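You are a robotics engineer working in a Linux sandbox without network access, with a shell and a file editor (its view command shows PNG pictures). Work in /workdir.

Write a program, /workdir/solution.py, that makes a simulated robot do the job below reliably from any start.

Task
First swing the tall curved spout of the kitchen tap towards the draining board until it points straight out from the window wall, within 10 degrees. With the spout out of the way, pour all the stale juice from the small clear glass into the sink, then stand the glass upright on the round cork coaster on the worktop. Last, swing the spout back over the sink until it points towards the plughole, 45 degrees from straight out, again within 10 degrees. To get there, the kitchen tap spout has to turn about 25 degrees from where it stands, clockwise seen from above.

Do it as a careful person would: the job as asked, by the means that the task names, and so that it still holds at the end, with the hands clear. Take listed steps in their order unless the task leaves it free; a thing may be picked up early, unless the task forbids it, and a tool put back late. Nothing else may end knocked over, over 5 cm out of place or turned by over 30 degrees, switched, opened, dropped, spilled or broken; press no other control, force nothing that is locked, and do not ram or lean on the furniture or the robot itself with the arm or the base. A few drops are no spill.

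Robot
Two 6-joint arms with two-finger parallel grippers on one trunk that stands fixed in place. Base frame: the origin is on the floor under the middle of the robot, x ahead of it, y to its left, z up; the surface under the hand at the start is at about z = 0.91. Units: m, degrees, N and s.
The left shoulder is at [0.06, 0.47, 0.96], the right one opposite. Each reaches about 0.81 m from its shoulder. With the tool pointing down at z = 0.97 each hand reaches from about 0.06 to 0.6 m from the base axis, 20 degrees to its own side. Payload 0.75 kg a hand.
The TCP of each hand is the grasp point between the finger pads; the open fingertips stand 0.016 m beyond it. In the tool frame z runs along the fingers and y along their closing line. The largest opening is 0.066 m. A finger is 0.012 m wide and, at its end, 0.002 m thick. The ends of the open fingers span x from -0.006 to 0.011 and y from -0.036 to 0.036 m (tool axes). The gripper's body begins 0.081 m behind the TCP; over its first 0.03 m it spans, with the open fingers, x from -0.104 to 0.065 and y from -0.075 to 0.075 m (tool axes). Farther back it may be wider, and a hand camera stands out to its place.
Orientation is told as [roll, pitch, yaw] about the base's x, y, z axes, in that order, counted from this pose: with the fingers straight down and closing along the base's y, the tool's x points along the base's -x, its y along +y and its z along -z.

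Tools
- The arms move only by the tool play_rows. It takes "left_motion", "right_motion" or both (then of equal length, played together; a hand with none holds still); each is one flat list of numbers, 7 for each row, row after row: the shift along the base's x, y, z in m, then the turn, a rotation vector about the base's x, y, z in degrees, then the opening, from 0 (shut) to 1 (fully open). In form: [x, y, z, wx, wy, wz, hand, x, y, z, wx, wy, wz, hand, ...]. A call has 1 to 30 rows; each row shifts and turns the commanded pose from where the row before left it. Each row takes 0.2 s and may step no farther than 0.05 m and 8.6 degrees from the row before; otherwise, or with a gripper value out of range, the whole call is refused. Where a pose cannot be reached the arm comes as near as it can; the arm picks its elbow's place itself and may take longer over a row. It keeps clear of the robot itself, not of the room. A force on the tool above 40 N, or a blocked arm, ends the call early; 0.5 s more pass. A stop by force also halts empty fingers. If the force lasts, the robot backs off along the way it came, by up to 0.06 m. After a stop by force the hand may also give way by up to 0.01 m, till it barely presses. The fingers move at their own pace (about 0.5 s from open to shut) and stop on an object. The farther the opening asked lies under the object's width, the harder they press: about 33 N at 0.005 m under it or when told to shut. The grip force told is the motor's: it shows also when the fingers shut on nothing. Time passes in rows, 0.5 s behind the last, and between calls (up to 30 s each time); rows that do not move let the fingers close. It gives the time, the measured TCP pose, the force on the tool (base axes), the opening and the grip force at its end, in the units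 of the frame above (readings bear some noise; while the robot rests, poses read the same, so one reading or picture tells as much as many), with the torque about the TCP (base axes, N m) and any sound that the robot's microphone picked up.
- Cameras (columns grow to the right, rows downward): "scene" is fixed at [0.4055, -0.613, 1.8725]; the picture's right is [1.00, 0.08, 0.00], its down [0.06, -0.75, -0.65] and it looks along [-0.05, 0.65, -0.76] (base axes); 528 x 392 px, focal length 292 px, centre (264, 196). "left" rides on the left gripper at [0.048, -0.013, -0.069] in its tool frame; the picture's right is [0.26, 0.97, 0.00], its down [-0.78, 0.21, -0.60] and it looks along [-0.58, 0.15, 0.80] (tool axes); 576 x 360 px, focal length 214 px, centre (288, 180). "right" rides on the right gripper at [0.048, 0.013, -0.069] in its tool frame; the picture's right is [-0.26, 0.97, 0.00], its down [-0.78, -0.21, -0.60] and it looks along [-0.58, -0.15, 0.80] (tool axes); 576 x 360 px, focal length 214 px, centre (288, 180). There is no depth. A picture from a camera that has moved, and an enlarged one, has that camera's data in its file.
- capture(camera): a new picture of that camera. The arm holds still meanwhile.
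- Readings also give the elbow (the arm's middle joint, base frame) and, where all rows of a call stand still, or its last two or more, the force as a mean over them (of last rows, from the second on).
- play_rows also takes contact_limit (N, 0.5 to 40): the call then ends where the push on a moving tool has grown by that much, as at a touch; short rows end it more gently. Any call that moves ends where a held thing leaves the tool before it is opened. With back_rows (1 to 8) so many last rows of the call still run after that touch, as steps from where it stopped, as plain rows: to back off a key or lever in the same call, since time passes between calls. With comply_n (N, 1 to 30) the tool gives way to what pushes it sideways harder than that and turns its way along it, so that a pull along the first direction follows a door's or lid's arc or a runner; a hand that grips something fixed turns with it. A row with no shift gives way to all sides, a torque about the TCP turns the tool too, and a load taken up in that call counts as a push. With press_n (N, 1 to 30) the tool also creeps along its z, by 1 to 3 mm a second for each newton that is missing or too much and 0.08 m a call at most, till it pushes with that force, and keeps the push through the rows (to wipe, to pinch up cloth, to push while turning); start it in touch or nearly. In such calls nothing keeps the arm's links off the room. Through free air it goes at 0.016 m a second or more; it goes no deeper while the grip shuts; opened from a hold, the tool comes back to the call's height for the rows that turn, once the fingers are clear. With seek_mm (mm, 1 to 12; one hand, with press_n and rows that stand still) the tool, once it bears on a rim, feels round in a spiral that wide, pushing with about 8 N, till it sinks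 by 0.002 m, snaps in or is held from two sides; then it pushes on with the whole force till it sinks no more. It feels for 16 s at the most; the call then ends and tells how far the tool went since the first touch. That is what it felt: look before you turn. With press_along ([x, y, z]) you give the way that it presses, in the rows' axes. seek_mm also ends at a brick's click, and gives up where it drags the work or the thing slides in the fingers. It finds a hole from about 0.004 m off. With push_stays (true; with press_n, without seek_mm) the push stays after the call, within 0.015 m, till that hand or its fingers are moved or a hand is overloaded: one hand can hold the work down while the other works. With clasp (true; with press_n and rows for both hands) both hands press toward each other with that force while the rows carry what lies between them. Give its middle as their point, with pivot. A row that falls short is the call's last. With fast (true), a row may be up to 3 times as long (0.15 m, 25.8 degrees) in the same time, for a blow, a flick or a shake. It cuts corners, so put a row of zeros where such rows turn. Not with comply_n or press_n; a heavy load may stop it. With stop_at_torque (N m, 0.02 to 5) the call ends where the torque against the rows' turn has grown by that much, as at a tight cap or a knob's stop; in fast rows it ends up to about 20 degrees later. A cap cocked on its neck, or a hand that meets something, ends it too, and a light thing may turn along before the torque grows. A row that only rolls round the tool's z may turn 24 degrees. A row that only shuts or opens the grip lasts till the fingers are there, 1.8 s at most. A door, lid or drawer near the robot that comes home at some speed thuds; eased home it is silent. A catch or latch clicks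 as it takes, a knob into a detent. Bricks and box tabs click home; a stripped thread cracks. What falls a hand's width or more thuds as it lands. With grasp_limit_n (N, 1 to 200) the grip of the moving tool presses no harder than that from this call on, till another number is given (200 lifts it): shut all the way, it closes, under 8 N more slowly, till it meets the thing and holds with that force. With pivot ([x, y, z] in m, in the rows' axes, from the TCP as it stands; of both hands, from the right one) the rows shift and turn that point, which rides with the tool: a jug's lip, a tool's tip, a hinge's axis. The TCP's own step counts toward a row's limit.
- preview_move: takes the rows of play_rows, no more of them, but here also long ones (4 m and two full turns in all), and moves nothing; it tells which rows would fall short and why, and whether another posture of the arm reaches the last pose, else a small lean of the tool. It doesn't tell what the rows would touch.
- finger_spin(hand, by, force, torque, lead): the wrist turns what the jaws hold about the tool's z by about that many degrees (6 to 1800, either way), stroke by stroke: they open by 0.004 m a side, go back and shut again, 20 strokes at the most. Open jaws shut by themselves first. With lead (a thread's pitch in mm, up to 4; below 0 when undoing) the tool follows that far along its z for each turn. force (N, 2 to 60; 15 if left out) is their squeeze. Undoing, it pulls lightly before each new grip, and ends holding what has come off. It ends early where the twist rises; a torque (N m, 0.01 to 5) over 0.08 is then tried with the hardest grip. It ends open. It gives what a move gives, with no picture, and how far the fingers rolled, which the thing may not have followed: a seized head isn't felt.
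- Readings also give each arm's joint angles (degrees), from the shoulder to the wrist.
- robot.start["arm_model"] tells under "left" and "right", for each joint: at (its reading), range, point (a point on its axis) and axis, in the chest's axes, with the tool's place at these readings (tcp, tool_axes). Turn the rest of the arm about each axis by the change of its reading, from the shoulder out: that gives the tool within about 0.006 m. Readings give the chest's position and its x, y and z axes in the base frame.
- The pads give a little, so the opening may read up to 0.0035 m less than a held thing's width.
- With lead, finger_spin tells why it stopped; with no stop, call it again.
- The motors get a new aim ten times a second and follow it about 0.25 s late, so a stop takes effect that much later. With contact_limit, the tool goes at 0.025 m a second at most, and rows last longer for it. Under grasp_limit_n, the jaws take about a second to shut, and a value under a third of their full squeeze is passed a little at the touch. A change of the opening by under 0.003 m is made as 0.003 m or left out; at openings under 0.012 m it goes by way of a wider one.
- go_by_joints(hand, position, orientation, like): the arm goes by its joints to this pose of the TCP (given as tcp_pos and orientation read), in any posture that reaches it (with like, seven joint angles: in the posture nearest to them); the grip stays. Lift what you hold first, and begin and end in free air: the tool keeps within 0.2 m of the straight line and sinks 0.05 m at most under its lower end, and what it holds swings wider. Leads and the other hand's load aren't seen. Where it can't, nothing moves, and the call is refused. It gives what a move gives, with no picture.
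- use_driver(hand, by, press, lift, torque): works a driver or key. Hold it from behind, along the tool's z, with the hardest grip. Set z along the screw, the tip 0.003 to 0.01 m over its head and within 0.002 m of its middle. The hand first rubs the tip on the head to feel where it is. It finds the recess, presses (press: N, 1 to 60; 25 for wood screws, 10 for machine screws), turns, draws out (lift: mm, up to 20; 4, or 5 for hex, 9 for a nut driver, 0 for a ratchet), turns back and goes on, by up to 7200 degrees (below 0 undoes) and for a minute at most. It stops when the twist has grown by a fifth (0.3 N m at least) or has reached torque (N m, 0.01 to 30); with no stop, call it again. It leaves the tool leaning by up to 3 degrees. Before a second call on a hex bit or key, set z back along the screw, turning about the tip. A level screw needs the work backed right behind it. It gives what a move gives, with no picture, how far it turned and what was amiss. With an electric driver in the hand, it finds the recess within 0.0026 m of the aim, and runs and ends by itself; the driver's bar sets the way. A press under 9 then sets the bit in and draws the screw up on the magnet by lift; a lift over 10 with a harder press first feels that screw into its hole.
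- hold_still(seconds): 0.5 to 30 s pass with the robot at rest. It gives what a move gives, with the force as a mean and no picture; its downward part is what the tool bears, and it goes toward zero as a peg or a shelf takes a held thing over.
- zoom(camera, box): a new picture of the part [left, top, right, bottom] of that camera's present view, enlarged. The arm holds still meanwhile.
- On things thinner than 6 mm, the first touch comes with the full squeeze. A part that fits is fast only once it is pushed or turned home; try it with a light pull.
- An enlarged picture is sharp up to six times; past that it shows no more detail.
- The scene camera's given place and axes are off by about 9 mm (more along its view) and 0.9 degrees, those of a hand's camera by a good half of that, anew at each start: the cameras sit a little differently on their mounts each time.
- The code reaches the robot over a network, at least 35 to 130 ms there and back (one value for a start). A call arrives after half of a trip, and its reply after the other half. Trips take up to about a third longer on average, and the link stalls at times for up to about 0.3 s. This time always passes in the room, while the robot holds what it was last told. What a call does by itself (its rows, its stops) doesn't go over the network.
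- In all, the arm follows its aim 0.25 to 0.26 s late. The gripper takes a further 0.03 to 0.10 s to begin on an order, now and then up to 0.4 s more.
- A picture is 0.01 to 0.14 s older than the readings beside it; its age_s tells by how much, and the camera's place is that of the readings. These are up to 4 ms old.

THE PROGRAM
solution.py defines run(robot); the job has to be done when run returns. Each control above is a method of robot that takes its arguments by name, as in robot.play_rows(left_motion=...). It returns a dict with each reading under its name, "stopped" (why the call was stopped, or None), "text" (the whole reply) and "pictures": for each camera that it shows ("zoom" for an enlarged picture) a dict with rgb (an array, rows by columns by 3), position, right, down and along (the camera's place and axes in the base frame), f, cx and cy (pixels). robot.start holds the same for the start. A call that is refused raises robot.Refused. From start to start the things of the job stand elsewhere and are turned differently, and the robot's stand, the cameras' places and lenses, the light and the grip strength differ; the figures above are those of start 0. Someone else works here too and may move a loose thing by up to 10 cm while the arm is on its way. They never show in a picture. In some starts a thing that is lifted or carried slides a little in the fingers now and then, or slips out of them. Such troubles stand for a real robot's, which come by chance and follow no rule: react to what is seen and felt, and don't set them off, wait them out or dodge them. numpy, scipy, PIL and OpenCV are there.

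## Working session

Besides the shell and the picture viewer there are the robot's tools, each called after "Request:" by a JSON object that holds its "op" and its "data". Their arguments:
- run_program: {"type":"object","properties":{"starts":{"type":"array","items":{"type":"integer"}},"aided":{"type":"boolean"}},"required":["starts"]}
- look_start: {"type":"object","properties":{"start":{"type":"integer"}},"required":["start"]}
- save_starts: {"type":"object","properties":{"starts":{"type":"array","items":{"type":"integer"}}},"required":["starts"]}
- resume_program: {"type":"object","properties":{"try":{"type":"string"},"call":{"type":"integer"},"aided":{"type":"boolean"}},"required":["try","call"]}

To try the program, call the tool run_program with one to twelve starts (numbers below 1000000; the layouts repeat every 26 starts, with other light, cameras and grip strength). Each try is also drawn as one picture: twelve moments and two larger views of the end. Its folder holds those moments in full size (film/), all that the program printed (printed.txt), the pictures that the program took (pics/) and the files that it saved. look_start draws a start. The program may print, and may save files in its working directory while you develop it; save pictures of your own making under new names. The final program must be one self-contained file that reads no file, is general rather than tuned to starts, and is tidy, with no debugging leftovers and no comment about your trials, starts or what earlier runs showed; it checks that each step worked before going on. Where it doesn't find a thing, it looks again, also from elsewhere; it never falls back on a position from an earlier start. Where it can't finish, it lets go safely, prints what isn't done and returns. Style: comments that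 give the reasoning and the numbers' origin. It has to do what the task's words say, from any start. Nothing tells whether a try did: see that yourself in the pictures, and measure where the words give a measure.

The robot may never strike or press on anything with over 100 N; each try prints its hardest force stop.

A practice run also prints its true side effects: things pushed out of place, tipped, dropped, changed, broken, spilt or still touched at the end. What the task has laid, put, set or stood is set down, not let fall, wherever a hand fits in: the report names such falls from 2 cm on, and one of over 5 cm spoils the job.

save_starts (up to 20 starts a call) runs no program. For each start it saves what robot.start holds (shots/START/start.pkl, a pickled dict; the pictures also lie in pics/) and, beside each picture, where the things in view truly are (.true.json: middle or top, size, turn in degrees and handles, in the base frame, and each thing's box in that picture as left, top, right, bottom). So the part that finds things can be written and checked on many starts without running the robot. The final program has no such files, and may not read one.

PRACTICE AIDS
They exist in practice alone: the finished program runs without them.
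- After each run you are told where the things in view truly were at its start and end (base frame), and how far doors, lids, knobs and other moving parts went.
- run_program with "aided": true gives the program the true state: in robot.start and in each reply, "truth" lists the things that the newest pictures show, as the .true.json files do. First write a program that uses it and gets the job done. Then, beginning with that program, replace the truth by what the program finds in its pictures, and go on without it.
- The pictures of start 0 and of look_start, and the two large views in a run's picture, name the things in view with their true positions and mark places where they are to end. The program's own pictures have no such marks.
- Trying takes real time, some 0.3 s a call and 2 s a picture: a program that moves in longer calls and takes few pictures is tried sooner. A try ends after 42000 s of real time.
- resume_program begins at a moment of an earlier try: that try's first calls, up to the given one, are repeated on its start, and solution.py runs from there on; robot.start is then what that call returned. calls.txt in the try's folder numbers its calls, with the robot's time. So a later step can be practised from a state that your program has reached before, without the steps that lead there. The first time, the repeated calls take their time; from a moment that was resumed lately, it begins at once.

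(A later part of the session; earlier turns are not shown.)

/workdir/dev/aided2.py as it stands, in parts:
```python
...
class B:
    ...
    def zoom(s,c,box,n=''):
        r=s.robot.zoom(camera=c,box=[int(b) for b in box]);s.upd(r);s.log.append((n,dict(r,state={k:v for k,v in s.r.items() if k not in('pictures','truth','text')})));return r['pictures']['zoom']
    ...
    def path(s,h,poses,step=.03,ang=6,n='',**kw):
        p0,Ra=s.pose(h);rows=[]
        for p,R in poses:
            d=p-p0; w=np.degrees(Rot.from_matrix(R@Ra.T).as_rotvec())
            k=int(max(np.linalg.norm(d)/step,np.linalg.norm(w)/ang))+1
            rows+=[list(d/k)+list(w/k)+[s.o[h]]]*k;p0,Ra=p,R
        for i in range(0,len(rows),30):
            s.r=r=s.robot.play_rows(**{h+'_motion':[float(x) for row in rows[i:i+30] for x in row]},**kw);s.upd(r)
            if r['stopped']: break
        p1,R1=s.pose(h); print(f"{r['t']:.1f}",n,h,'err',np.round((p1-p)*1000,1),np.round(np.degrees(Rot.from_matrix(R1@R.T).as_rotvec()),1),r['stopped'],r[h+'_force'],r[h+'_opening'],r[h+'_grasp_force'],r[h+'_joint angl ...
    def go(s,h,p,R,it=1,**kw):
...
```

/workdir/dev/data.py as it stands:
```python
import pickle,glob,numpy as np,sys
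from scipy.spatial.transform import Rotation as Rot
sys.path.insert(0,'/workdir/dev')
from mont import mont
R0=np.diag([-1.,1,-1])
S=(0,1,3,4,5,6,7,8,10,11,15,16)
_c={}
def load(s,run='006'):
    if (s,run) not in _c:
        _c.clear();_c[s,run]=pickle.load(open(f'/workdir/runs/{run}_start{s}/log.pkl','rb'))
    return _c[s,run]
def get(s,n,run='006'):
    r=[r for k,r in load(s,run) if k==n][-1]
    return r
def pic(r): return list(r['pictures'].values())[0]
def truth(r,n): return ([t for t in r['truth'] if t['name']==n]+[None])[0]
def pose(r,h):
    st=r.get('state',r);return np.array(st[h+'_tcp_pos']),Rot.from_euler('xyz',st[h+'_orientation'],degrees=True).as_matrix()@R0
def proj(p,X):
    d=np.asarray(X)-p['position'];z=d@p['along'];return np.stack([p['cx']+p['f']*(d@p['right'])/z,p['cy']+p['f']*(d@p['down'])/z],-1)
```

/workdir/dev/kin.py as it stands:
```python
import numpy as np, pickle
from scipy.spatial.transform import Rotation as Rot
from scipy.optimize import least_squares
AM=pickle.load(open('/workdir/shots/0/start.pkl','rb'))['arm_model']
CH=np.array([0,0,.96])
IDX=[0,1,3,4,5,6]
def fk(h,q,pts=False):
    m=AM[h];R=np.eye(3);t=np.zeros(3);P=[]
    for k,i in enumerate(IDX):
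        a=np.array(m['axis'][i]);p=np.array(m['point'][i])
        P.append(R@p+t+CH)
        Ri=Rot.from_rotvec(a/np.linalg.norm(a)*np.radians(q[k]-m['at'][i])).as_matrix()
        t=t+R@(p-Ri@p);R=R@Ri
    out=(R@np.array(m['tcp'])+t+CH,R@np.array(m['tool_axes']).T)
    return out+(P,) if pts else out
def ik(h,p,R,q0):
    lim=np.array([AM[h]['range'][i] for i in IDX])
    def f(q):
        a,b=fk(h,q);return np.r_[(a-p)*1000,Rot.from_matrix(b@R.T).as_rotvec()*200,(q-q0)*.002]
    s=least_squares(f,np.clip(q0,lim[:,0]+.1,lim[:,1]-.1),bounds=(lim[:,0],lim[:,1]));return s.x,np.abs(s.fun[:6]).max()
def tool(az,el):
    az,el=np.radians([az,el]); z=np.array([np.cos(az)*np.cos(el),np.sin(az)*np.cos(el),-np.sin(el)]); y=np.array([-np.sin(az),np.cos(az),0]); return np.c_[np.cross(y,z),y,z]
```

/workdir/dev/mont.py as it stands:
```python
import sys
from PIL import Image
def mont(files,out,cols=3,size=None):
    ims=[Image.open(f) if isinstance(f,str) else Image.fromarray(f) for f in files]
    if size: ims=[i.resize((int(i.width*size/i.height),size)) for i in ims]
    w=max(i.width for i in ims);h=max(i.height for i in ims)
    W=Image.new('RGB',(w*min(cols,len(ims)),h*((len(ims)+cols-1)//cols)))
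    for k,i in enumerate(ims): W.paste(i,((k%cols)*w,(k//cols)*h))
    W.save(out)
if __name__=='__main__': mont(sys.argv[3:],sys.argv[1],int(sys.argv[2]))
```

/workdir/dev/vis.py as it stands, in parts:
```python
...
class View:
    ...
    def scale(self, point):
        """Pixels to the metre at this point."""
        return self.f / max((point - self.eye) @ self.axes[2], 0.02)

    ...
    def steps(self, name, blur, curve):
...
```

```bash
cd /workdir && cat > dev/main.py <<'EOF'
"""Pour a glass of juice into the sink, with the tap's spout swung aside meanwhile.

The left hand swings the spout; the right hand carries the glass. A thing is
found by laying its outline over a picture and moving that until it lies on the
picture's edges. The scene camera tells roughly where things are. As the hands
lie some degrees and millimetres off their readings, each hand makes its last
approach in steps, by its own camera. Units: m, degrees, N; base frame.
"""
import itertools

import cv2
import numpy as np
from scipy.spatial.transform import Rotation

UP = np.array([0.0, 0.0, 1.0])
WORKTOP = 0.91  # from the robot's description

# Shapes of the things, measured in pictures of them. Their places are searched for.
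DECK = WORKTOP + 0.007  # top of the sink unit
BASIN = np.array([0.30, 0.43])  # the basin's opening: front to back, and across
DECK_FRONT, DECK_BACK, DECK_END = -0.195, 0.255, -0.262  # the unit's edges, from the basin's middle
RISER_FROM_BASIN = (0.212, 0.247)  # where the tap is mounted on the unit
TAP_REACH = 0.212  # from the riser to the spout's hanging end
RISER_FOOT_Z, BEND_Z, HEAD_Z, TIP_Z = 1.01, 1.295, 1.26, 1.17
PIPE_R, HEAD_R = 0.011, 0.012
COASTER_R, COASTER_TOP = 0.045, WORKTOP + 0.006
GLASS_H, RIM_R, FOOT_R = 0.075, 0.0295, 0.025
FLOOR_H, FLOOR_R, TAPER = 0.007, 0.0242, 0.06  # the inside of the glass
# A finger's outline near its tip as the hand camera sees it (tool axes, jaws open).
FINGER = np.array([[-0.0111, 0.036, -0.014], [0, 0.033, 0.016], [0.0096, 0.033, 0.016], [0.0152, 0.0493, -0.014]])

# The spout's angle from straight out. The task allows 10 degrees and a picture
# gives it to about 3. Straight out is the swivel's end stop, so aim just short of it.
SPOUT_ASIDE, SPOUT_BACK, SPOUT_SLACK = 3.0, 45.0, 3.5
SPOUT_GRIP_Z = 1.22  # the middle of the spout's straight end
SPOUT_TILT = 13  # fingers slightly down: the wrist then stays 20 degrees from its straight, singular posture

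GLASS_GRIP_H = 0.04  # above the centre of weight, where the glass is 0.055 m wide
GLASS_TILT = 45  # fingers this far down keep the hand camera off the worktop and the hand away from the rim
CARRY_Z = DECK + 0.03 + GLASS_GRIP_H  # low, so that a slip does little harm
NEAREST = 0.19  # the arm is nearly folded with a tilted hand this close to its shoulder
# The approach to the glass: way back from it, height over the grip, tilt, and how far the glass may seem
# to shift from one look to the next (the way covered times the hand's 6 degrees, and the fit's error).
APPROACH = ((0.095, 0.055, 52, 0.025), (0.08, 0.018, GLASS_TILT, 0.018),
            (0.045, 0.005, GLASS_TILT, 0.012), (0.022, 0.0, GLASS_TILT, 0.010))
MOVED = 0.14  # a thing may be moved by 0.1 m, and the scene camera is off by up to 0.04 m


class Trouble(Exception):
    """The job cannot be finished."""


class Slipped(Exception):
    """The glass has left the fingers."""


# ---------------------------------------------------------------- geometry

def heading(degrees):
    angle = np.radians(degrees)
    return np.stack([np.cos(angle), np.sin(angle), np.zeros_like(angle)], -1)


def bearing(vector):
    return np.degrees(np.arctan2(vector[..., 1], vector[..., 0]))


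def unit(vector):
    return vector / (np.linalg.norm(vector, axis=-1, keepdims=True) + 1e-12)


def apart(a, b):
    """Distance seen from above."""
    return float(np.linalg.norm(a[:2] - b[:2]))


def at_level(xy, z):
    xy = np.asarray(xy, float)
    return np.concatenate([xy, np.broadcast_to(z, xy.shape[:-1])[..., None]], -1)


def turned(vector):
    """The matrix of a rotation vector given in degrees."""
    return Rotation.from_rotvec(vector, degrees=True).as_matrix()


def tool_axes(azimuth, tilt):
    """Fingers toward this azimuth and this far below level, closing along a level line."""
    along = np.cos(np.radians(tilt)) * heading(azimuth) - np.sin(np.radians(tilt)) * UP
    across = heading(azimuth + 90)
    return np.column_stack([np.cross(across, along), across, along])


def line(a, b, count):
    """Points from a to b; like all curves here, for many poses at once."""
    return a[..., None, :] + (b - a)[..., None, :] * np.linspace(0, 1, count)[:, None]


def arc(middle, radius, start, end, count):
    return middle[:, None] + np.reshape(radius, (-1, 1, 1)) * heading(np.linspace(start, end, count, axis=-1))


# ---------------------------------------------------------------- pictures

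class View:
    """A picture with its camera, which tells how well curves in the room lie on its edges."""

    def __init__(self, picture, shift=0.0):
        self.rgb = np.asarray(picture["rgb"], np.float32)
        self.eye = np.array(picture["position"], float) + shift
        self.axes = np.array([picture["right"], picture["down"], picture["along"]], float)
        self.f = float(picture["f"])
        self.centre = np.array([picture["cx"], picture["cy"]], float)
        self.size = np.array(self.rgb.shape[1::-1])
        self._maps = {}

    def pixels(self, points):
        seen = (points - self.eye) @ self.axes.T
        return self.centre + self.f * seen[..., :2] / np.maximum(seen[..., 2:], 1e-3)

    def scale(self, point):
        """Pixels to the metre at this point."""
        return self.f / max((point - self.eye) @ self.axes[2], 0.02)

    def slide(self, point, normal, onto):
        """The point moved along its line of sight to the plane through `onto`."""
        ray = point - self.eye
        return self.eye + ray * ((onto - self.eye) @ normal) / (ray @ normal)

    def channel(self, name):
        """Colour measures that are ratios, so that they hold in bright and in dim light."""
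        if name not in self._maps:
            r, g, b = cv2.split(cv2.GaussianBlur(self.rgb, (0, 0), 0.7))
            if name == "shade":
                image = np.log(self.rgb + 25)
            elif name == "dark":
                image = -np.log(r + g + b + 60)
            elif name == "warm":  # wood, cork and juice against the grey sink
                image = np.clip((r - b) / (r + 15), 0, 0.4)
            elif name == "pale":  # the floor of the glass greys what lies under it
                image = -np.clip((r - b) / (r + 10), 0, 0.6)
            elif name == "cork":  # hue: cork is yellower than the wood, even in glare
                image = np.clip((g - b) / (np.maximum(r - b, 0.25 * r) + 10), 0.25, 0.75)
            else:  # "juice": it has next to no blue, and less green than the yellow cloth
                image = (np.minimum(r, g / 0.55) - b) / (r + 10) - 3 * np.maximum(g / (r + 10) - 0.76, 0)
                image = np.clip(image, 0.45, 1)
            self._maps[name] = image
        return self._maps[name]

    @staticmethod
    def _read(image, pixels):
        flat = np.clip(pixels.reshape(-1, 2) - 0.5, -9, 9999).astype(np.float32)
        padded = np.zeros((-(-len(flat) // 1024) * 1024, 2), np.float32)  # remap wants a block
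        padded[:len(flat)] = flat
        values = cv2.remap(image, padded.reshape(-1, 1024, 2), None, cv2.INTER_LINEAR)
        return values.reshape(len(padded), -1)[:len(flat)].reshape(*pixels.shape[:-1], -1)

    def values(self, name, points):
        return self._read(self.channel(name), self.pixels(points))[..., 0]

    def _steps(self, name, blur, curve):
        """The height of the picture's step across and along each piece of a curve."""
        if (name, blur) not in self._maps:
            soft = cv2.GaussianBlur(self.channel(name), (0, 0), blur)
            gain = np.sqrt(2 * np.pi) * np.hypot(blur, 0.7) / 8  # a sharp step reads its height at any blur
            self._maps[name, blur] = [cv2.Sobel(soft, cv2.CV_32F, dx, 1 - dx) * gain for dx in (1, 0)]
        pixels = self.pixels(curve)
        middle = (pixels[..., 1:, :] + pixels[..., :-1, :]) / 2
        way = unit(np.diff(pixels, axis=-2)).astype(np.float32)
        gx, gy = (self._read(slope, middle) for slope in self._maps[name, blur])
        inside = ((middle > 4) & (middle < self.size - 4)).all(-1)[..., None]
        return inside * (gx * way[..., 1:] - gy * way[..., :1]), gx * way[..., :1] + gy * way[..., 1:]

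    def edge(self, blur, curve, half=0.12):
        """0 to 1 for each piece: an edge of any colour runs along it. A step of `half` gives 0.5."""
        across, along = (np.sqrt((step ** 2).mean(-1)) for step in self._steps("shade", blur, curve))
        clear = np.maximum(across - 1.5 * along, 0)
        return clear / (clear + half)

    def border(self, name, blur, curve, half):
        """As edge, but this colour measure has to be higher on the curve's left."""
        across, along = self._steps(name, blur, curve)
        clear = np.maximum(across[..., 0] - np.abs(along[..., 0]), 0)
        return clear / (clear + half)


def climb(score, pose, step):
    """Go uphill from a pose in halving steps. A number whose step is zero stays."""
    moves = np.array(list(itertools.product(*[(0, -1, 1) if s else (0,) for s in step])))
    moves = moves[np.abs(moves).sum(1) <= 3] * step
    for scale in (1, 0.5, 0.25):
        for _ in range(12):
            scores = score(pose + scale * moves)
            best = int(np.argmax(scores))
            pose = pose + scale * moves[best]
            if best == 0:
                break
    return pose, float(scores[best])


def search(score, blurs, centre, reach, step, tries=4):
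    """The best fits as (pose, score), best first: a grid on the blurred picture, then climbs on sharper ones."""
    step = np.array(step, float)
    ticks = [c + s * np.arange(-round(r / s), round(r / s) + 1) if r else [c] for c, r, s in zip(centre, reach, step)]
    poses = np.stack(np.meshgrid(*ticks, indexing="ij"), -1).reshape(-1, len(ticks))
    scores = np.concatenate([score(part, blurs[0]) for part in np.array_split(poses, len(poses) // 3000 + 1)])
    fits = []
    while len(fits) < tries and np.isfinite(scores).any():
        pose = poses[np.argmax(scores)]
        scores[(np.abs(poses - pose) <= 2.5 * step).all(1)] = -np.inf
        for blur in blurs:
            pose, value = climb(lambda p: score(p, blur), pose, step / 2 * blur / blurs[0])
        fits.append((pose, value))
    return sorted(fits, key=lambda fit: -fit[1])


# ---------------------------------------------------------------- the things' outlines
# A pose is x, y, z, then a lean about x and about y (which also takes up a hand
# camera's error of angle), then the spout's angle or the juice's level.

def lean_of(poses):
    return turned(at_level(poses[..., 3:5], 0.0))


def placed(shape, poses, eye):
    """The curves of a shape, which is drawn upright at the origin, at each pose."""
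    lean = lean_of(poses)
    curves = shape(np.einsum("nji,nj->ni", lean, eye - poses[:, :3]), poses[:, 5])
    return [poses[:, None, :3] + curve @ lean.transpose(0, 2, 1) for curve in curves]


def lean_cost(poses):
    """Keeps a fit upright unless the picture says otherwise."""
    return 0.0003 * (poses[:, 3:5] ** 2).sum(1)


def tap_shape(eye, angle):
    """Both sides of the riser, the bend and the spout's end; the origin is the place to grip."""
    back = heading(angle)

    def point(behind, z):
        return behind * back + (z - SPOUT_GRIP_Z) * UP

    turn = np.linspace(0, np.pi, 21)[:, None]
    bend = point(TAP_REACH / 2, BEND_Z)[:, None] + TAP_REACH / 2 * (np.sin(turn) * UP + np.cos(turn) * back[:, None])
    pipes = ((line(point(TAP_REACH, RISER_FOOT_Z), point(TAP_REACH, BEND_Z), 17), PIPE_R), (bend, PIPE_R),
             (line(point(0, HEAD_Z), point(0, TIP_Z), 15), HEAD_R))
    curves = []
    for axis, radius in pipes:
        side = radius * unit(np.cross(np.gradient(axis, axis=1), axis - eye[:, None]))
        curves += [axis + side, axis - side]
    return curves


def tap_score(view, poses, blur):
    """A pipe needs an edge on both sides, which window bars and the like seldom give."""
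    edges = [view.edge(blur, curve) + 0.02 for curve in placed(tap_shape, poses, view.eye)]
    return np.sqrt(np.hstack(edges[::2]) * np.hstack(edges[1::2])).mean(1) - lean_cost(poses)


def cone_outline(eye, low, low_r, high, high_r):
    """The near arc of a cone's foot, its two sides, and the near and far arcs of its top."""
    foot, top = (np.broadcast_to(np.multiply.outer(z, UP), eye.shape) for z in (low, high))
    radius_at_eye = low_r + (high_r - low_r) * (eye[:, 2] - low) / (high - low)
    half = np.degrees(np.arccos(np.clip(radius_at_eye / (np.hypot(eye[:, 0], eye[:, 1]) + 1e-9), -0.99, 0.99)))
    first, last = bearing(eye) - half, bearing(eye) + half
    bottom, near = arc(foot, low_r, first, last, 15), arc(top, high_r, last, first, 15)
    sides = line(bottom[:, -1], near[:, 0], 9), line(near[:, -1], bottom[:, 0], 9)
    return [bottom, *sides, near, arc(top, high_r, last, first + 360, 15)]


def juice_shape(eye, level):
    level = np.clip(level, 0.015, GLASS_H - 0.005)
    return cone_outline(eye, FLOOR_H, FLOOR_R, level, FLOOR_R + TAPER * (level - FLOOR_H))


def juice_score(view, poses, blur):
    """The orange ends at the surface's near arc where the window glares in it, else at its far arc."""
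    curves = placed(juice_shape, poses, view.eye)
    bottom, right, left, near, far = (view.border("juice", blur, curve, 0.15).mean(1) for curve in curves)
    return (bottom + right + left + np.maximum(0.8 * near, 0.5 * far)) / 3.8 - lean_cost(poses)


def empty_shape(eye, _):
    origin = np.zeros_like(eye)
    sides = cone_outline(eye, 0.0, FOOT_R, GLASS_H, RIM_R)[1:3]
    return [arc(origin + FLOOR_H * UP, FLOOR_R, 0, 360, 31), arc(origin + GLASS_H * UP, RIM_R, 0, 360, 31), *sides]


def empty_score(view, poses, blur):
    """The empty glass shows by its pale floor, and faintly by its rim and sides."""
    floor, *walls = placed(empty_shape, poses, view.eye)
    rim, right, left = (view.edge(blur, curve, 0.06).mean(1) for curve in walls)
    return (2 * view.border("pale", blur, floor, 0.06).mean(1) + rim + (right + left) / 2) / 4 - lean_cost(poses)


def coaster_shape(eye, _):
    return [arc(np.zeros_like(eye), COASTER_R * share, 0, 360, 41) for share in (1, 0.85)]


def coaster_score(view, poses, blur):
    """A round border that has cork's colour inside it."""
    ring, inner = placed(coaster_shape, poses, view.eye)
    hue, warm = view.values("cork", inner[:, 1:]), view.values("warm", inner[:, 1:])
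    cork = (hue > 0.42) & (hue < 0.72) & (warm > 0.25) & (view.values("juice", inner[:, 1:]) < 0.75)
    return (cork * (2 * view.border("cork", blur, ring, 0.04) + view.edge(blur, ring))).mean(1) / 3 - lean_cost(poses)


class Thing:
    """A loose thing: its score, the level that it is measured at, and the least score that counts as seen."""

    def __init__(self, name, score, level, least):
        self.name, self.score, self.level, self.least = name, score, level, least

    def fits(self, view, middle, reach, rise=0.0, tries=4):
        """Fits within `reach` of a place. With `rise`, the height is free by that much, and so is the lean."""
        scale = view.scale(middle)
        blur = float(np.clip(0.003 * scale, 1.5, 5))
        step = max(1.4 * blur / scale, 0.002, np.max(reach) / 60)
        free = float(rise > 0)
        return search(lambda poses, b: self.score(view, poses, b), (blur, blur / 2 + 0.15, min(blur / 4 + 0.5, 1.2)),
                      (*middle, 0, 0, 0.04), (*np.broadcast_to(reach, 2), rise, 0, 0, 0),
                      (step, step, free * step, free * 4, free * 4, 0.012 * (self.score is juice_score)), tries)

    def find(self, view, middle, reach, rise=0.0):
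        pose, value = self.fits(view, middle, reach, rise)[0]
        return pose if value >= self.least else None


# The least scores lie between what a thing in view gives and what bare worktop gives.
FULL_GLASS = Thing("glass of juice", juice_score, WORKTOP, 0.27)
EMPTY_GLASS = Thing("empty glass", empty_score, WORKTOP, 0.29)
COASTER = Thing("coaster", coaster_score, COASTER_TOP, 0.16)


def find_sink(view):
    """The basin's middle and the direction toward the wall, from the dark unit's outline on the wood."""
    def score(poses, blur):
        middle, ahead, left = at_level(poses[:, :2], DECK), heading(poses[:, 2]), heading(poses[:, 2] + 90)

        def point(x, y):
            return middle + x * ahead + y * left

        corner = point(DECK_FRONT, DECK_END)
        outline = line(point(DECK_BACK, DECK_END), corner, 25), line(corner, point(DECK_FRONT, 0.5), 31)
        (x, y), rounded = BASIN / 2, 0.025
        rim = [line(point(s * x, rounded - y), point(s * x, y - rounded), 15) for s in (1, -1)]
        rim += [line(point(rounded - x, s * y), point(x - rounded, s * y), 11) for s in (1, -1)]
        end, front = (view.border("warm", blur, curve, 0.08).mean(1) for curve in outline)
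        return (2 * np.sqrt(end * front) + np.hstack([view.edge(blur, curve) for curve in rim]).mean(1)) / 3

    pose, value = search(score, (2.5, 1.2), (0.55, 0, 0), (0.2, 0.4, 15), (0.015, 0.015, 3), 5)[0]  # all within reach
    return (at_level(pose[:2], DECK), pose[2]) if value > 0.38 else None


def find_spout(view, riser):
    """The place to grip and the spout's bearing, with the riser near its expected place."""
    def pose_of(poses):
        grip = poses[:, :3] - TAP_REACH * heading(poses[:, 3])
        return np.column_stack([grip, np.zeros((len(poses), 2)), poses[:, 3]])

    best, value = search(lambda poses, blur: tap_score(view, pose_of(poses), blur), (3, 1.5, 0.9),
                         (*riser[:2], SPOUT_GRIP_Z, 30), (0.04, 0.04, 0, 45), (0.006, 0.006, 0.008, 3), 6)[0]
    return (at_level(pose_of(best[None])[0, :2], SPOUT_GRIP_Z), best[3]) if value > 0.36 else None


def sight_spout(view, grip, angle, reach):
    """The place to grip as the hand camera sees it. Highlights blur the pipe's width, so only its bearing is used."""
    def score(poses, blur):
        return tap_score(view, poses, blur) - 0.05 * ((poses[:, 0] - grip[0]) / 0.02) ** 2

    pose, value = search(score, (3, 1.5, 0.9), (*grip, 0, 0, angle), (0, reach, 0.03, 6, 0, 8),
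                         (0.006, 0.003, 0.01, 3, 3, 2), 6)[0]
    return at_level(view.slide(pose[:3], heading(0.0), grip)[:2], SPOUT_GRIP_Z) if value > 0.3 else None


def camera_shift(view, position, axes):
    """How far a hand camera sits from its given place (tool axes), by where it sees the open fingers."""
    corners = [(FINGER * (1, side, 1))[::-side] for side in (1, -1)]
    outline = np.array([line(a, b, 9) for finger in corners for a, b in zip(finger, finger[1:])])

    def score(shifts, blur):
        return view.border("dark", blur, position + (outline - shifts[:, None, None]) @ axes.T, 0.5).mean((1, 2))

    shift, value = search(score, (3, 1.5, 0.9), (0, 0, 0), (0.016, 0.016, 0.02), (0.002, 0.002, 0.004), 3)[0]
    return shift if value > 0.4 else None


# ---------------------------------------------------------------- the arms

class Arm:
    def __init__(self, robot, side):
        self.robot, self.side, self.reading = robot, side, robot.start
        self.rest = self.position, self.axes
        self.shoulder = np.add(robot.start["chest position"], robot.start["arm_model"][side]["point"][1])
        self.jaws = 1.0
        self.carrying = False
        self.shift = None  # of the camera, once the fingers have shown against something light

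    @property
    def position(self):
        return np.array(self.reading[self.side + "_tcp_pos"], float)

    @property
    def axes(self):
        angles = self.reading[self.side + "_orientation"]
        return Rotation.from_euler("xyz", angles, degrees=True).as_matrix() @ np.diag([-1.0, 1.0, -1.0])

    @property
    def opening(self):
        return self.reading[self.side + "_opening"]

    def view(self, picture):
        if self.shift is None and self.jaws == 1:
            self.shift = camera_shift(View(picture), self.position, self.axes)
        return View(picture, 0.0 if self.shift is None else self.axes @ self.shift)

    def look(self):
        return self.view(self.robot.capture(camera=self.side)["pictures"][self.side])

    def play(self, rows, **options):
        """Plays rows of shift and turn; tells whether all of them ran."""
        motion = [float(number) for row in rows for number in (*row, self.jaws)]
        self.reading = self.robot.play_rows(**{self.side + "_motion": motion}, **options)
        if self.carrying and self.opening < 0.04:  # well under the width of the glass's foot
            self.carrying = False
            raise Slipped
        return not self.reading["stopped"]

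    def grip(self, jaws, **options):
        self.jaws = jaws
        self.play(np.zeros((3, 6)), **options)

    def follow(self, poses, step=0.03, turn=6.0):
        """Runs through the poses, from where the hand is read to be; tells whether it was left to finish."""
        rows, (position, axes) = [], (self.position, self.axes)
        for next_position, next_axes in poses:
            shift = next_position - position
            spin = Rotation.from_matrix(next_axes @ axes.T).as_rotvec(degrees=True)
            count = int(max(np.linalg.norm(shift) / step, np.linalg.norm(spin) / turn)) + 1
            rows += [np.r_[shift, spin] / count] * count
            position, axes = next_position, next_axes
        return all(self.play(rows[first:first + 30]) for first in range(0, len(rows), 30))

    def go(self, position, axes, via=(), within=0.004, step=0.03, tries=4):
        """Friction leaves the hand short of its command, so what is missing is added until it is there."""
        stops = 0
        for _ in range(tries):
            stops += not self.follow([*via, (position, axes)], step)
            if stops > 1:
                raise Trouble(f"the {self.side} arm is held up ({self.reading['stopped']})")
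            via, miss = (), np.linalg.norm(self.position - position)
            if miss < within:
                break
        if miss > 0.03:
            raise Trouble(f"the {self.side} hand cannot get to {np.round(position, 2)}")

    def outward(self, point):
        return unit((point - self.shoulder) * (1, 1, 0))

    def glide(self, position, tilt, **options):
        """Goes there with the fingers pointing away from the shoulder all the way. The arm then stays
        in one upright plane, where the wrist may straighten without having to flip."""
        start, along = self.position, self.axes[:, 2]
        first = np.degrees(np.arctan2(-along[2], along @ self.outward(start)))
        count = int(np.linalg.norm(position - start) / 0.06) + 1
        way = zip(np.linspace(start, position, count + 1)[1:], np.linspace(first, tilt, count + 1)[1:])
        *via, last = [(point, tool_axes(bearing(self.outward(point)), down)) for point, down in way]
        self.go(*last, via=via, **options)

    def short_of(self, point, back):
        """The place that lies this far from a point toward the shoulder, as far as the arm folds."""
        return point - self.outward(point) * min(back, max(apart(point, self.shoulder) - NEAREST, 0.03))

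    def withdraw(self):
        """Out from round the glass and up over it: first back, since the glass widens upward."""
        self.glide(self.short_of(self.position, 0.05) + 0.02 * UP, GLASS_TILT, within=0.02, step=0.012)
        self.glide(at_level(self.position[:2], max(self.position[2], WORKTOP + 0.14)), 60, within=0.02)

    def park(self):
        self.go(*self.rest, within=0.03)


# ---------------------------------------------------------------- the job

class Job:
    def __init__(self, robot):
        self.robot = robot
        self.left, self.right = Arm(robot, "left"), Arm(robot, "right")
        self.scene = View(robot.start["pictures"]["scene"])
        self.right.view(robot.start["pictures"]["right"])
        self.to_do = ["swing the spout aside", "pour the juice into the sink",
                      "stand the glass on the coaster", "swing the spout back"]
        self.basin = self.wall = self.coaster = self.taken_at = None
        self.glass = FULL_GLASS

    def do(self):
        self.locate_sink()
        self.coaster = self.locate(COASTER)
        self.swing_spout(SPOUT_ASIDE)
        self.to_do.pop(0)
        self.deal_with_glass()
        self.to_do.pop(0)
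        self.swing_spout(SPOUT_BACK)
        self.to_do.pop(0)

    # Looking

    def scene_view(self):
        return View(self.robot.capture(camera="scene")["pictures"]["scene"])

    def enlarged(self, camera, view, point, half_height):
        """A closer picture of the surroundings of a point, kept inside the camera's view."""
        half = np.clip(half_height * view.scale(point) / view.size[1], 0.05, 0.5) * view.size
        middle = np.clip(view.pixels(point), half, view.size - half)
        box = [int(edge) for edge in (*(middle - half), *(middle + half))]
        picture = self.robot.zoom(camera=camera, box=box)["pictures"]["zoom"]
        return View(picture) if camera == "scene" else self.right.view(picture)

    def lookouts(self):
        """Yields at once, then at each of a few places high over the worktop: from each
        the right hand's camera sees another part of it, and the arm hides another part."""
        yield
        for azimuth in (45, 10, -25):
            self.right.glide(at_level((self.right.shoulder + 0.24 * heading(azimuth))[:2], WORKTOP + 0.2), 72, within=0.02)
            yield

    def locate_sink(self):
        for _ in self.lookouts():
            sink = find_sink(self.scene_view())
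            if sink:
                self.basin, self.wall = sink
                return
        raise Trouble("the sink is not to be seen")

    def from_basin(self, ahead, left):
        return self.basin + ahead * heading(self.wall) + left * heading(self.wall + 90)

    def locate(self, thing):
        """Searches all the worktop that the right hand reaches; a closer picture has to confirm the find."""
        middle = at_level(self.right.shoulder[:2] + (0.42, 0.15), thing.level)
        for _ in self.lookouts():
            for camera in ("scene", "right"):
                view = self.scene_view() if camera == "scene" else self.right.look()
                tried = []
                for guess, value in thing.fits(view, middle, (0.25, 0.45), tries=6):
                    if value < 0.6 * thing.least or any(apart(guess, other) < 0.03 for other in tried):
                        continue
                    tried.append(guess)
                    close = self.enlarged(camera, view, guess[:3], 0.1)
                    pose, value = thing.fits(close, guess[:3], 0.02, rise=0.01)[0]
                    if value > max(thing.least, 0.3):
                        return close.slide(pose[:3], UP, middle)
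        raise Trouble(f"the {thing.name} is not to be seen standing on the worktop")

    # The tap

    def see_spout(self):
        """The place to grip and the spout's angle from straight out."""
        riser = self.from_basin(*RISER_FROM_BASIN)
        middle = at_level(self.from_basin(RISER_FROM_BASIN[0] - 0.08, RISER_FROM_BASIN[1] - 0.04)[:2], 1.19)
        position, axes = self.left.rest
        for aside in (None, (-0.06, 0.12, -0.05), (-0.06, -0.2, -0.05)):  # the left arm may be in the way
            if aside:
                self.left.go(position + aside, axes, within=0.03)
            spout = find_spout(self.enlarged("scene", self.scene, middle, 0.29), riser)
            if spout:
                return spout[0], spout[1] - self.wall
        raise Trouble("the tap's spout is not to be seen")

    def swing_spout(self, goal):
        grip, angle = self.see_spout()
        for attempt in range(4):
            if abs(angle - goal) <= SPOUT_SLACK:
                return
            if self.grip_spout(grip, angle, attempt):
                start, axes = self.left.position, tool_axes(self.wall, SPOUT_TILT)
                way = np.linspace(angle, goal, int(abs(goal - angle) / 4) + 2)[1:]
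                *via, end = start + TAP_REACH * (heading(self.wall + angle) - heading(self.wall + way))
                # One correction only: more would keep adding push if the spout is at its stop.
                self.left.go(end, axes, via=[(point, axes) for point in via], step=0.008, tries=2)
            self.leave_spout()
            grip, angle = self.see_spout()
        if abs(angle - goal) > 2 * SPOUT_SLACK:
            raise Trouble(f"the spout stays at {angle:.0f} degrees")

    def grip_spout(self, grip, angle, attempt):
        """Takes the spout's end between the fingers; tells whether it is there."""
        ahead, axes = heading(self.wall), tool_axes(self.wall, SPOUT_TILT)
        for back, reach in ((0.14, 0.055), (0.07, 0.018)):
            self.left.go(grip - back * ahead, axes, within=0.008)
            seen = sight_spout(self.left.look(), grip, self.wall + angle, reach)
            grip = grip if seen is None else seen
        # The depth is the least sure number. The fingers have more room behind the TCP than beyond it.
        self.left.go(grip + (0.012 + 0.006 * attempt) * ahead, axes, step=0.012)
        # The pipe has to turn between the pads, so the grip is hard only if a light one did not do.
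        self.left.grip(0, grasp_limit_n=200 if attempt else 20)
        return 0.01 < self.left.opening < 0.032

    def leave_spout(self):
        self.left.grip(1)
        self.left.go(self.left.position - 0.12 * heading(self.wall), self.left.axes, within=0.03, step=0.02)
        self.left.park()

    # The glass

    def deal_with_glass(self):
        for _ in range(5):
            try:
                self.take_glass()
                if self.glass is FULL_GLASS:
                    self.pour()
                    self.glass = EMPTY_GLASS
                    self.to_do.pop(0)
                self.stand_on_coaster()
            except Slipped:
                print("The glass slipped; looking for it.")
                self.right.grip(1)
                self.right.withdraw()
                continue
            if self.glass_is_on_coaster():
                return
        raise Trouble("the glass does not stay where it should")

    def take_glass(self):
        for _ in range(4):
            foot = self.survey_glass(self.locate(self.glass))
            if foot is not None and self.close_in(foot) and self.lift():
                return
        raise Trouble(f"the {self.glass.name} cannot be taken")

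    def survey_glass(self, foot):
        """Finds the glass from a place that clears it wherever it may have been moved to."""
        for _ in range(3):
            self.right.glide(self.right.short_of(foot, 0.115) + (GLASS_GRIP_H + 0.1) * UP, 64, within=0.01)
            pose = self.glass.find(self.right.look(), foot, MOVED, rise=0.02)
            if pose is None:
                return None
            shift, foot = apart(pose, foot), at_level(pose[:2], np.clip(pose[2], WORKTOP - 0.01, WORKTOP + 0.02))
            if shift < 0.04:
                return foot
        return None

    def close_in(self, foot):
        """Brings the open fingers round the glass, with 0.005 m to spare on each side; backs out if it is gone."""
        grip = foot + GLASS_GRIP_H * UP
        for back, up, tilt, slack in APPROACH:
            self.right.glide(self.right.short_of(grip, back) + up * UP, tilt, within=0.001 + back / 20, step=0.015)
            pose = self.glass.find(self.right.look(), grip - GLASS_GRIP_H * UP, slack, rise=slack)
            seen = None if pose is None else pose[:3] + GLASS_GRIP_H * lean_of(pose)[:, 2]
            if seen is None or np.linalg.norm(seen - grip) > 1.5 * slack:
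                self.right.withdraw()
                return False
            grip = seen
        # A little past the axis, so that a slide does not take the glass off the fingertips.
        self.right.glide(grip + 0.004 * self.right.outward(grip), GLASS_TILT, within=0.002, step=0.008)
        return True

    def lift(self):
        self.right.grip(0, grasp_limit_n=200)
        if not 0.046 < self.right.opening < 0.062:
            self.right.grip(1)
            self.right.withdraw()
            return False
        self.taken_at, self.right.carrying = self.right.position, True
        self.right.glide(at_level(self.taken_at[:2], CARRY_Z), GLASS_TILT, within=0.008, step=0.008)
        return True

    def pouring_pose(self, lip, tip):
        """The hand's pose with the glass tipped by this angle about the lowest point of its rim.

        The glass tips to the right and a little forward, which is mostly a roll of the wrist. Most of the
        hand's sideways swing is turned back, to keep the elbow bent and the wrist off its singular posture."""
        azimuth = bearing(self.right.outward(lip))
        upright, turn = tool_axes(azimuth, GLASS_TILT), turned(tip * heading(azimuth + 18))
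        turn = turned(0.6 * (azimuth - bearing(turn @ upright[:, 2])) * UP) @ turn
        to_lip = RIM_R * heading(azimuth + 18 - 90) + (GLASS_H - GLASS_GRIP_H) * UP
        rise = 0.03 * max(tip - 75, 0) / 45  # the hand's body swings down toward the sink's rim
        return lip + rise * UP - turn @ to_lip, turn @ upright

    def pour(self):
        # Over the part of the basin next to the right arm: 0.09 m and more inside its rim, and no farther
        # from the shoulder than 0.655 m, beyond which the joints' friction reads as a large force.
        lip = at_level(self.from_basin(-0.06, -0.09)[:2], CARRY_Z + GLASS_H - GLASS_GRIP_H)
        lip -= self.right.outward(lip) * np.clip(apart(lip, self.right.shoulder) - 0.655, 0, 0.03)
        self.right.glide(self.pouring_pose(lip, 0)[0], GLASS_TILT, within=0.008, step=0.02)
        for most in (120, 130):
            self.tip(lip, 0, most, 3.5)
            self.right.play(np.zeros((12, 6)))  # lets the last drops fall over the basin
            self.tip(lip, most, 0, 6)
            if not self.juice_is_left():
                return
        raise Trouble("juice stays in the glass")

    def tip(self, lip, first, last, turn):
        """Tips the glass from one angle to another. After a stop it goes on from the nearest pose of the way."""
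        way = [self.pouring_pose(lip, angle) for angle in np.linspace(first, last, abs(last - first) // 5 + 1)[1:]]
        for _ in range(3):
            if self.right.follow(way, turn=turn):
                return
            way = way[int(np.argmax([np.trace(axes.T @ self.right.axes) for _, axes in way])):]
        raise Trouble(f"the right arm is held up ({self.right.reading['stopped']})")

    def held_foot(self, view):
        """The pose of the held glass. The pads keep it centred, but it may have slid or swung between them."""
        position, across = self.right.position, self.right.axes[:, 1]
        ahead = np.cross(across, UP)

        def pose_of(slides):
            grip = position + slides[:, :1] * ahead + slides[:, 1:2] * UP
            poses = np.column_stack([grip, slides[:, 2:] * across[:2], np.full(len(slides), 0.04)])
            poses[:, :3] -= GLASS_GRIP_H * lean_of(poses)[..., 2]
            return poses

        def score(slides, blur):
            poses = pose_of(slides)
            return self.glass.score(view, poses, blur) + 0.8 * lean_cost(poses)

        best, value = search(score, (4, 2, 1.2), (0, 0, 0), (0.016, 0.016, 24), (0.002, 0.002, 4), 5)[0]
        return pose_of(best[None] if value > self.glass.least else np.zeros((1, 3)))[0]

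    def juice_is_left(self):
        """Whether the floor of the upright glass is covered; single drops are not."""
        view, position = self.right.look(), self.right.position
        floor = position[None] + (FLOOR_H + 0.001 - GLASS_GRIP_H) * UP
        points = np.hstack([arc(floor, FLOOR_R * share, 0, 360, 25) for share in (0.3, 0.6, 0.9)])
        return (view.values("juice", points) > 0.75).mean() > 0.25

    def sight_coaster(self):
        """Finds the coaster anew. The held glass hides what is straight ahead, so the look is from one side."""
        for side in (1, -1):
            reach = apart(self.coaster, self.right.shoulder)
            swing = np.degrees(np.arcsin(min(0.1 / reach, 0.5))) * side
            abreast = self.right.shoulder + reach * np.cos(np.radians(swing)) * heading(
                bearing(self.coaster - self.right.shoulder) + swing)
            self.right.glide(at_level(self.right.short_of(abreast, 0.09)[:2], CARRY_Z), GLASS_TILT, within=0.01, step=0.02)
            pose, value = COASTER.fits(self.right.look(), self.coaster, MOVED, rise=0.015)[0]
            if value > 0.3:
                return at_level(pose[:2], COASTER_TOP)
        return self.locate(COASTER)

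    def stand_on_coaster(self):
        for _ in range(4):
            self.coaster = self.sight_coaster()
            # From just over the coaster's near half, both of its flanks show beside the glass.
            hover = self.right.short_of(self.coaster, 0.02) + (GLASS_GRIP_H + 0.022) * UP
            self.right.glide(at_level(hover[:2], CARRY_Z), GLASS_TILT, within=0.01, step=0.02)
            self.right.glide(hover, GLASS_TILT, step=0.01)
            view = self.right.look()
            coaster = COASTER.find(view, self.coaster, 0.04, rise=0.012)
            if coaster is not None and abs(coaster[2] - COASTER_TOP) < 0.02:
                self.set_down(coaster[:3], self.held_foot(view))
                return
            self.right.glide(at_level(hover[:2], CARRY_Z), GLASS_TILT, within=0.01, step=0.02)
        raise Trouble("the coaster does not show under the glass")

    def set_down(self, spot, glass):
        """Sets the glass, now at this pose, upright on a spot, lets go and backs away."""
        axes = self.right.axes
        swung = glass[3:5] @ axes[:2, 1]  # about the line between the pads
        tilt = GLASS_TILT - float(np.clip(swung, -20, 6)) * (abs(swung) > 6)
        to_foot = (glass[:3] - self.right.position) @ axes
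        down = spot - tool_axes(bearing(self.right.outward(spot)), tilt) @ to_foot
        self.right.glide(down + 0.012 * UP, tilt, within=0.003, step=0.01)
        self.lower(down)
        self.right.carrying = False
        self.right.grip(1)
        self.right.withdraw()

    def lower(self, down):
        """Lowers until the glass stands. Friction hides so light a touch in the force,
        but near the expected height it shows as a hand that stops following its command."""
        stalls = 0
        for _ in range(10):
            before = self.right.position
            self.right.play([np.r_[(down - before)[:2] / 2 * (stalls == 0), -0.002, 0, 0, 0]] * 2)
            height = self.right.position[2]
            stalls = stalls + 1 if before[2] - height < 0.0015 else 0
            if self.right.reading["stopped"] or stalls >= (2 if height < down[2] + 0.005 else 5):
                return

    def glass_is_on_coaster(self):
        """Whether the glass stands upright with all of its foot on the coaster, seen with the hand clear."""
        self.right.park()
        for _ in self.lookouts():
            for camera in ("scene", "right"):
                view = self.scene if camera == "scene" else self.right.look()
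                close = self.enlarged(camera, view, self.coaster + 0.03 * UP, 0.12)
                rise = 0.0 if camera == "scene" else 0.02
                coaster = COASTER.find(close, self.coaster, 0.07, rise)
                glass = None if coaster is None else EMPTY_GLASS.find(close, coaster[:3], 0.06)
                if glass is not None:
                    self.right.park()
                    return apart(glass, coaster) < COASTER_R - FOOT_R - 0.003
        return False

    def let_go(self):
        """Leaves the spout, puts a held glass back where it was taken from, and clears the hands."""
        if self.left.jaws == 0:
            self.leave_spout()
        try:
            if self.right.carrying:
                self.right.glide(at_level(self.right.position[:2], CARRY_Z + 0.02), GLASS_TILT, within=0.01)
                self.right.glide(at_level(self.taken_at[:2], CARRY_Z), GLASS_TILT, within=0.01, step=0.02)
                self.right.glide(self.taken_at + 0.012 * UP, GLASS_TILT, step=0.01)
                self.lower(self.taken_at)
        except Slipped:
            print("The glass slipped.")
        self.right.carrying = False
        self.right.grip(1)
        if self.right.position[2] < WORKTOP + 0.12:
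            self.right.withdraw()
        self.right.park()
        self.left.park()


def run(robot):
    job = Job(robot)
    try:
        job.do()
        print("Done: the juice is poured out, the glass is on the coaster and the spout is back over the sink.")
    except (Trouble, robot.Refused) as reason:
        print(f"Stopped: {reason}. Not done: {'; '.join(job.to_do)}.")
        try:
            job.let_go()
        except (Trouble, robot.Refused) as hindrance:
            print(f"The hands could not be cleared: {hindrance}.")
EOF
cat > dev/wrap.py <<'EOF'


# ---- dev logging wrapper
import pickle as _pk, time as _tm, traceback as _tb, sys as _sys
_run = run
_LOG = []
_TXT = []
def _who(skip=2):
    f = _sys._getframe(skip); names = []
    while f:
        n = f.f_code.co_name
        if f.f_globals is globals() and n not in ('<genexpr>', 'run', 'do', 'play', 'follow', 'call', 'deal_with_glass', 'w', '<module>', 'go', 'glide'): names.append(n)
        f = f.f_back
    return '/'.join(names[::-1])
class _Proxy:
    def __init__(s, r): s._r = r; s.start = r.start; s.Refused = r.Refused; s.n = 0; s.T = {}
    def __getattr__(s, name):
        def call(**kw):
            r = getattr(s._r, name)(**kw); s.n += 1; who = _who()
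            _LOG.append(dict(kind='call', n=s.n, name=name, kw=kw, who=who, r=r))
            if name == 'play_rows':
                h = 'left' if 'left_motion' in kw else 'right'; rows = np.reshape(kw[h + '_motion'], (-1, 7))
                extra = {k: v for k, v in r.items() if 'sound' in k and v}
                _TXT.append(f"{s.n} t{r['t']:.1f} {who} {h[0]} n{len(rows)} d{np.round(rows[:, :3].sum(0) * 1000).astype(int).tolist()} at{np.round(np.array(r[h + '_tcp_pos']) * 1000).astype(int).tolist()} F{np.round(r[h + '_force']).astype(int).tolist()} o{r[h + '_opening'] * 1000:.1f} g{r[h + '_grasp_force']:.0f} q{np.round(r[h + '_joint angles']).astype(int)[[1, 3, 4, 5]].tolist()} {r['stopped'] or ''} {extra or ''}")
            else:
                t = {x['name']: x for x in r.get('truth', [])}; m = ''
                if 'small glass' in t: m += f" G{t['small glass']['centre']} tilt{t['small glass']['tilt']} z{t['small glass']['foot_top_z'][0]}"
                if 'coaster' in t: m += f" C{t['coaster']['centre'][:2]}"
                if 'kitchen tap spout' in t and 'spout' in who: m = f" S{t['kitchen tap spout']['now']}"
                _TXT.append(f"{s.n} {name} {kw.get('camera')} {who}{m}")
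            return r
        return call
_search = search
def search(*a, **k):
    t = _tm.process_time(); fits = _search(*a, **k); who = _who(); p = fits[0][0]
    others = [v for q, v in fits if np.linalg.norm((q - p)[:2]) > 0.015]
    _LOG.append(dict(kind='fit', who=who, fits=fits))
    _TXT.append(f"     fit {who.split('/', 1)[-1]} {[round(float(x), 4 if abs(x) < 1.5 else 1) for x in p]} {fits[0][1]:.2f} ({max(others + [0]):.2f}) {_tm.process_time() - t:.1f}s")
    return fits
def run(robot):
    _LOG.append(dict(kind='call', n=0, name='start', kw={}, who='start', r=robot.start))
    try: _run(_Proxy(robot))
    except Exception: _tb.print_exc()
    finally:
        _pk.dump(_LOG, open('log.pkl', 'wb')); open('log.txt', 'w').write('\n'.join(_TXT) + '\n')
EOF
cat > dev/t15.py <<'EOF'
import sys,time,json;sys.path.insert(0,'dev')
from data import *
from main import *
import kin
np.set_printoptions(suppress=True,linewidth=200,precision=1)
for s in range(40):
    st=pickle.load(open(f'shots/{s}/start.pkl','rb'));v=View(st['pictures']['scene'])
    T={t['name']:t for f in glob.glob(f'shots/{s}/pics/*.true.json') for t in (lambda j:j if isinstance(j,list) else j['things'])(json.load(open(f)))}
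    out=[];t=time.time()
    k=find_sink(v);out.append(f'{(k[0][:2]-(.56,.098))*1000}')
    for th,n in ((COASTER,'coaster'),(FULL_GLASS,'small glass')):
        f=th.fits(v,at_level((.48,-.32),th.level),(.25,.45),tries=6)
        sec=max([x[1] for x in f if apart(x[0],f[0][0])>.04]+[0])
        out.append(f"{(f[0][0][:2]-T[n]['centre'][:2])*1000} {f[0][1]:.2f} {sec:.2f}")
    sp=find_spout(v,k[0]+(.212,.247,0));out.append(f'{None if sp is None else round(sp[1]-k[1],1)}')
    print(s,' | '.join(out),round(time.time()-t,1))
EOF
python dev/t15.py
```

```text
0 [29.4 -1.6] | [20.1 -4.9] 0.40 0.27 | [17.9 23.2] 0.40 0.19 | 25.7 1.0
1 [-15.6   8. ] | [-8.9  9.3] 0.57 0.26 | [ 16.  -32.1] 0.40 0.37 | 24.5 1.2
2 [5.9 0.5] | [ 5.9 -5.7] 0.60 0.26 | [ 4.8 -9.8] 0.47 0.23 | 24.3 1.1
3 [7.9 7. ] | [7.7 5.9] 0.58 0.29 | [10.5 -3.1] 0.44 0.17 | 27.8 1.0
4 [-10.8  16.3] | [-7.1 13.4] 0.58 0.10 | [-2.1  4.2] 0.34 0.28 | 26.5 0.9
5 [-3.4 28.4] | [-9.4 21.2] 0.49 0.24 | [-6.4 18.1] 0.33 0.16 | 23.8 0.9
6 [-1.5 -5.4] | [  5.1 -18. ] 0.49 0.21 | [ 12.4 -32.6] 0.45 0.13 | 25.3 1.0
7 [-3.5 16.4] | [-5.3 13.2] 0.40 0.19 | [-2.2  6.5] 0.38 0.19 | 27.3 1.1
8 [ 0.3 22. ] | [ 9.3 18.6] 0.62 0.27 | [ 27.1 -19.4] 0.47 0.10 | 25.9 1.1
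9 [-14.6 -10.3] | [-21.  -15.5] 0.57 0.22 | [-20.8 -11.3] 0.50 0.18 | 24.7 1.1
10 [4.1 7.8] | [4.6 5.4] 0.62 0.26 | [2.9 2.5] 0.44 0.37 | 24.9 1.1
11 [-10.   -6.1] | [-10.7  -7. ] 0.56 0.28 | [-14.9  -1.8] 0.43 0.16 | 25.4 1.2
12 [ -0.6 -15.4] | [  2.9 -20.5] 0.47 0.29 | [ 11.6 -31.3] 0.38 0.07 | 27.3 1.2
13 [  5. -23.] | [  1.8 -17.7] 0.55 0.22 | [1.7 3.6] 0.46 0.13 | 25.1 1.1
14 [-11.9  13.6] | [-18.8  14.3] 0.50 0.24 | [-17.9  10.9] 0.50 0.23 | 23.8 1.0
15 [-2.4  1.4] | [  3.4 -12. ] 0.53 0.29 | [  5.7 -12.4] 0.43 0.25 | 26.2 1.0
16 [ 1.2 -0.6] | [-1.3 -2.1] 0.54 0.24 | [ 1.2 -9.2] 0.36 0.29 | 25.6 1.1
17 [10.6 22.7] | [ 6.  17.3] 0.51 0.27 | [ 2.3 19.1] 0.48 0.18 | 19.7 1.0
18 [16.2  9.6] | [11.9  3.7] 0.46 0.22 | [6.1 8.4] 0.35 0.17 | 21.8 1.1
19 [ -1.5 -21.2] | [ -3.5 -15.5] 0.50 0.35 | [ -4.6 -21. ] 0.34 0.33 | 28.6 1.1
20 [  6.9 -11.8] | [  7.2 -20.7] 0.44 0.16 | [  5.7 -24.9] 0.38 0.29 | 28.6 1.1
21 [-1.5  7.9] | [-211.7   66.2] 0.27 0.25 | [1.1 1.3] 0.35 0.20 | 25.6 1.0
22 [-20.3  21.9] | [-33.9  33.1] 0.38 0.24 | [-27.8  23.6] 0.37 0.35 | 27.0 1.1
23 [-16.6  28.6] | [-18.6  29.1] 0.52 0.20 | [-15.9  25.5] 0.40 0.27 | 25.1 1.0
24 [ -1.4 -15.6] | [ -5.9 -21.4] 0.62 0.22 | [ -0.9 -19.2] 0.45 0.23 | 26.1 1.0
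25 [-32.6   2.2] | [376.4 388.9] 0.30 0.21 | [-35.9  15.9] 0.42 0.17 | 24.9 0.9
26 [ 1.2 14.4] | [-8.  14.8] 0.49 0.22 | [-4.2 11.4] 0.25 0.13 | 22.5 1.0
27 [-22.2  24.8] | [-26.   23.7] 0.56 0.24 | [-17.1   8.3] 0.38 0.15 | 29.3 1.1
28 [-15.6  -8.2] | [-11.4  -7.9] 0.43 0.20 | [-13.4  -7.9] 0.41 0.19 | 24.9 1.0
29 [5.  8.8] | [ 9.1 -0.3] 0.57 0.20 | [ 9.6 -8.3] 0.43 0.17 | 25.4 1.0
30 [10.8 16.5] | [11.6 20.9] 0.57 0.22 | [17.7  2.3] 0.38 0.30 | 28.5 1.1
31 [16.2  1.4] | [18.8 -1.3] 0.51 0.22 | [14.  -0.1] 0.39 0.30 | 25.0 1.0
32 [-10.   17.3] | [-0.4 21.4] 0.49 0.33 | [0.3 8.1] 0.49 0.14 | 22.5 1.0
33 [ 15.3 -14.8] | [  8.8 -11.5] 0.41 0.21 | [ 3.  10.7] 0.41 0.21 | 23.7 1.0
34 [ -6.3 -10. ] | [ -1.9 -21.1] 0.62 0.28 | [ 16.9 -53.9] 0.39 0.13 | 27.2 1.0
35 [ -4.4 -10.9] | [ -1.1 -11. ] 0.49 0.28 | [  3.7 -16.1] 0.47 0.11 | 26.0 0.9
36 [-26.9  12.6] | [-21.9   2.6] 0.62 0.29 | [-22.6  -0.9] 0.39 0.38 | 25.1 1.0
37 [32.2 13.3] | [30.3  2.9] 0.49 0.23 | [17.5 38.2] 0.41 0.16 | 23.6 1.0
38 [ 15.3 -15.6] | [  9.4 -12.6] 0.50 0.22 | [ 15.7 -19.3] 0.45 0.18 | 24.9 1.3
39 [  4.  -11.7] | [ 11.4 -15.6] 0.52 0.22 | [ 11.3 -17.9] 0.45 0.07 | 27.4 1.0
```

```bash
cd /workdir && cat dev/main.py dev/wrap.py > solution.py && python -c "import solution"
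```

```text
(no output)
```

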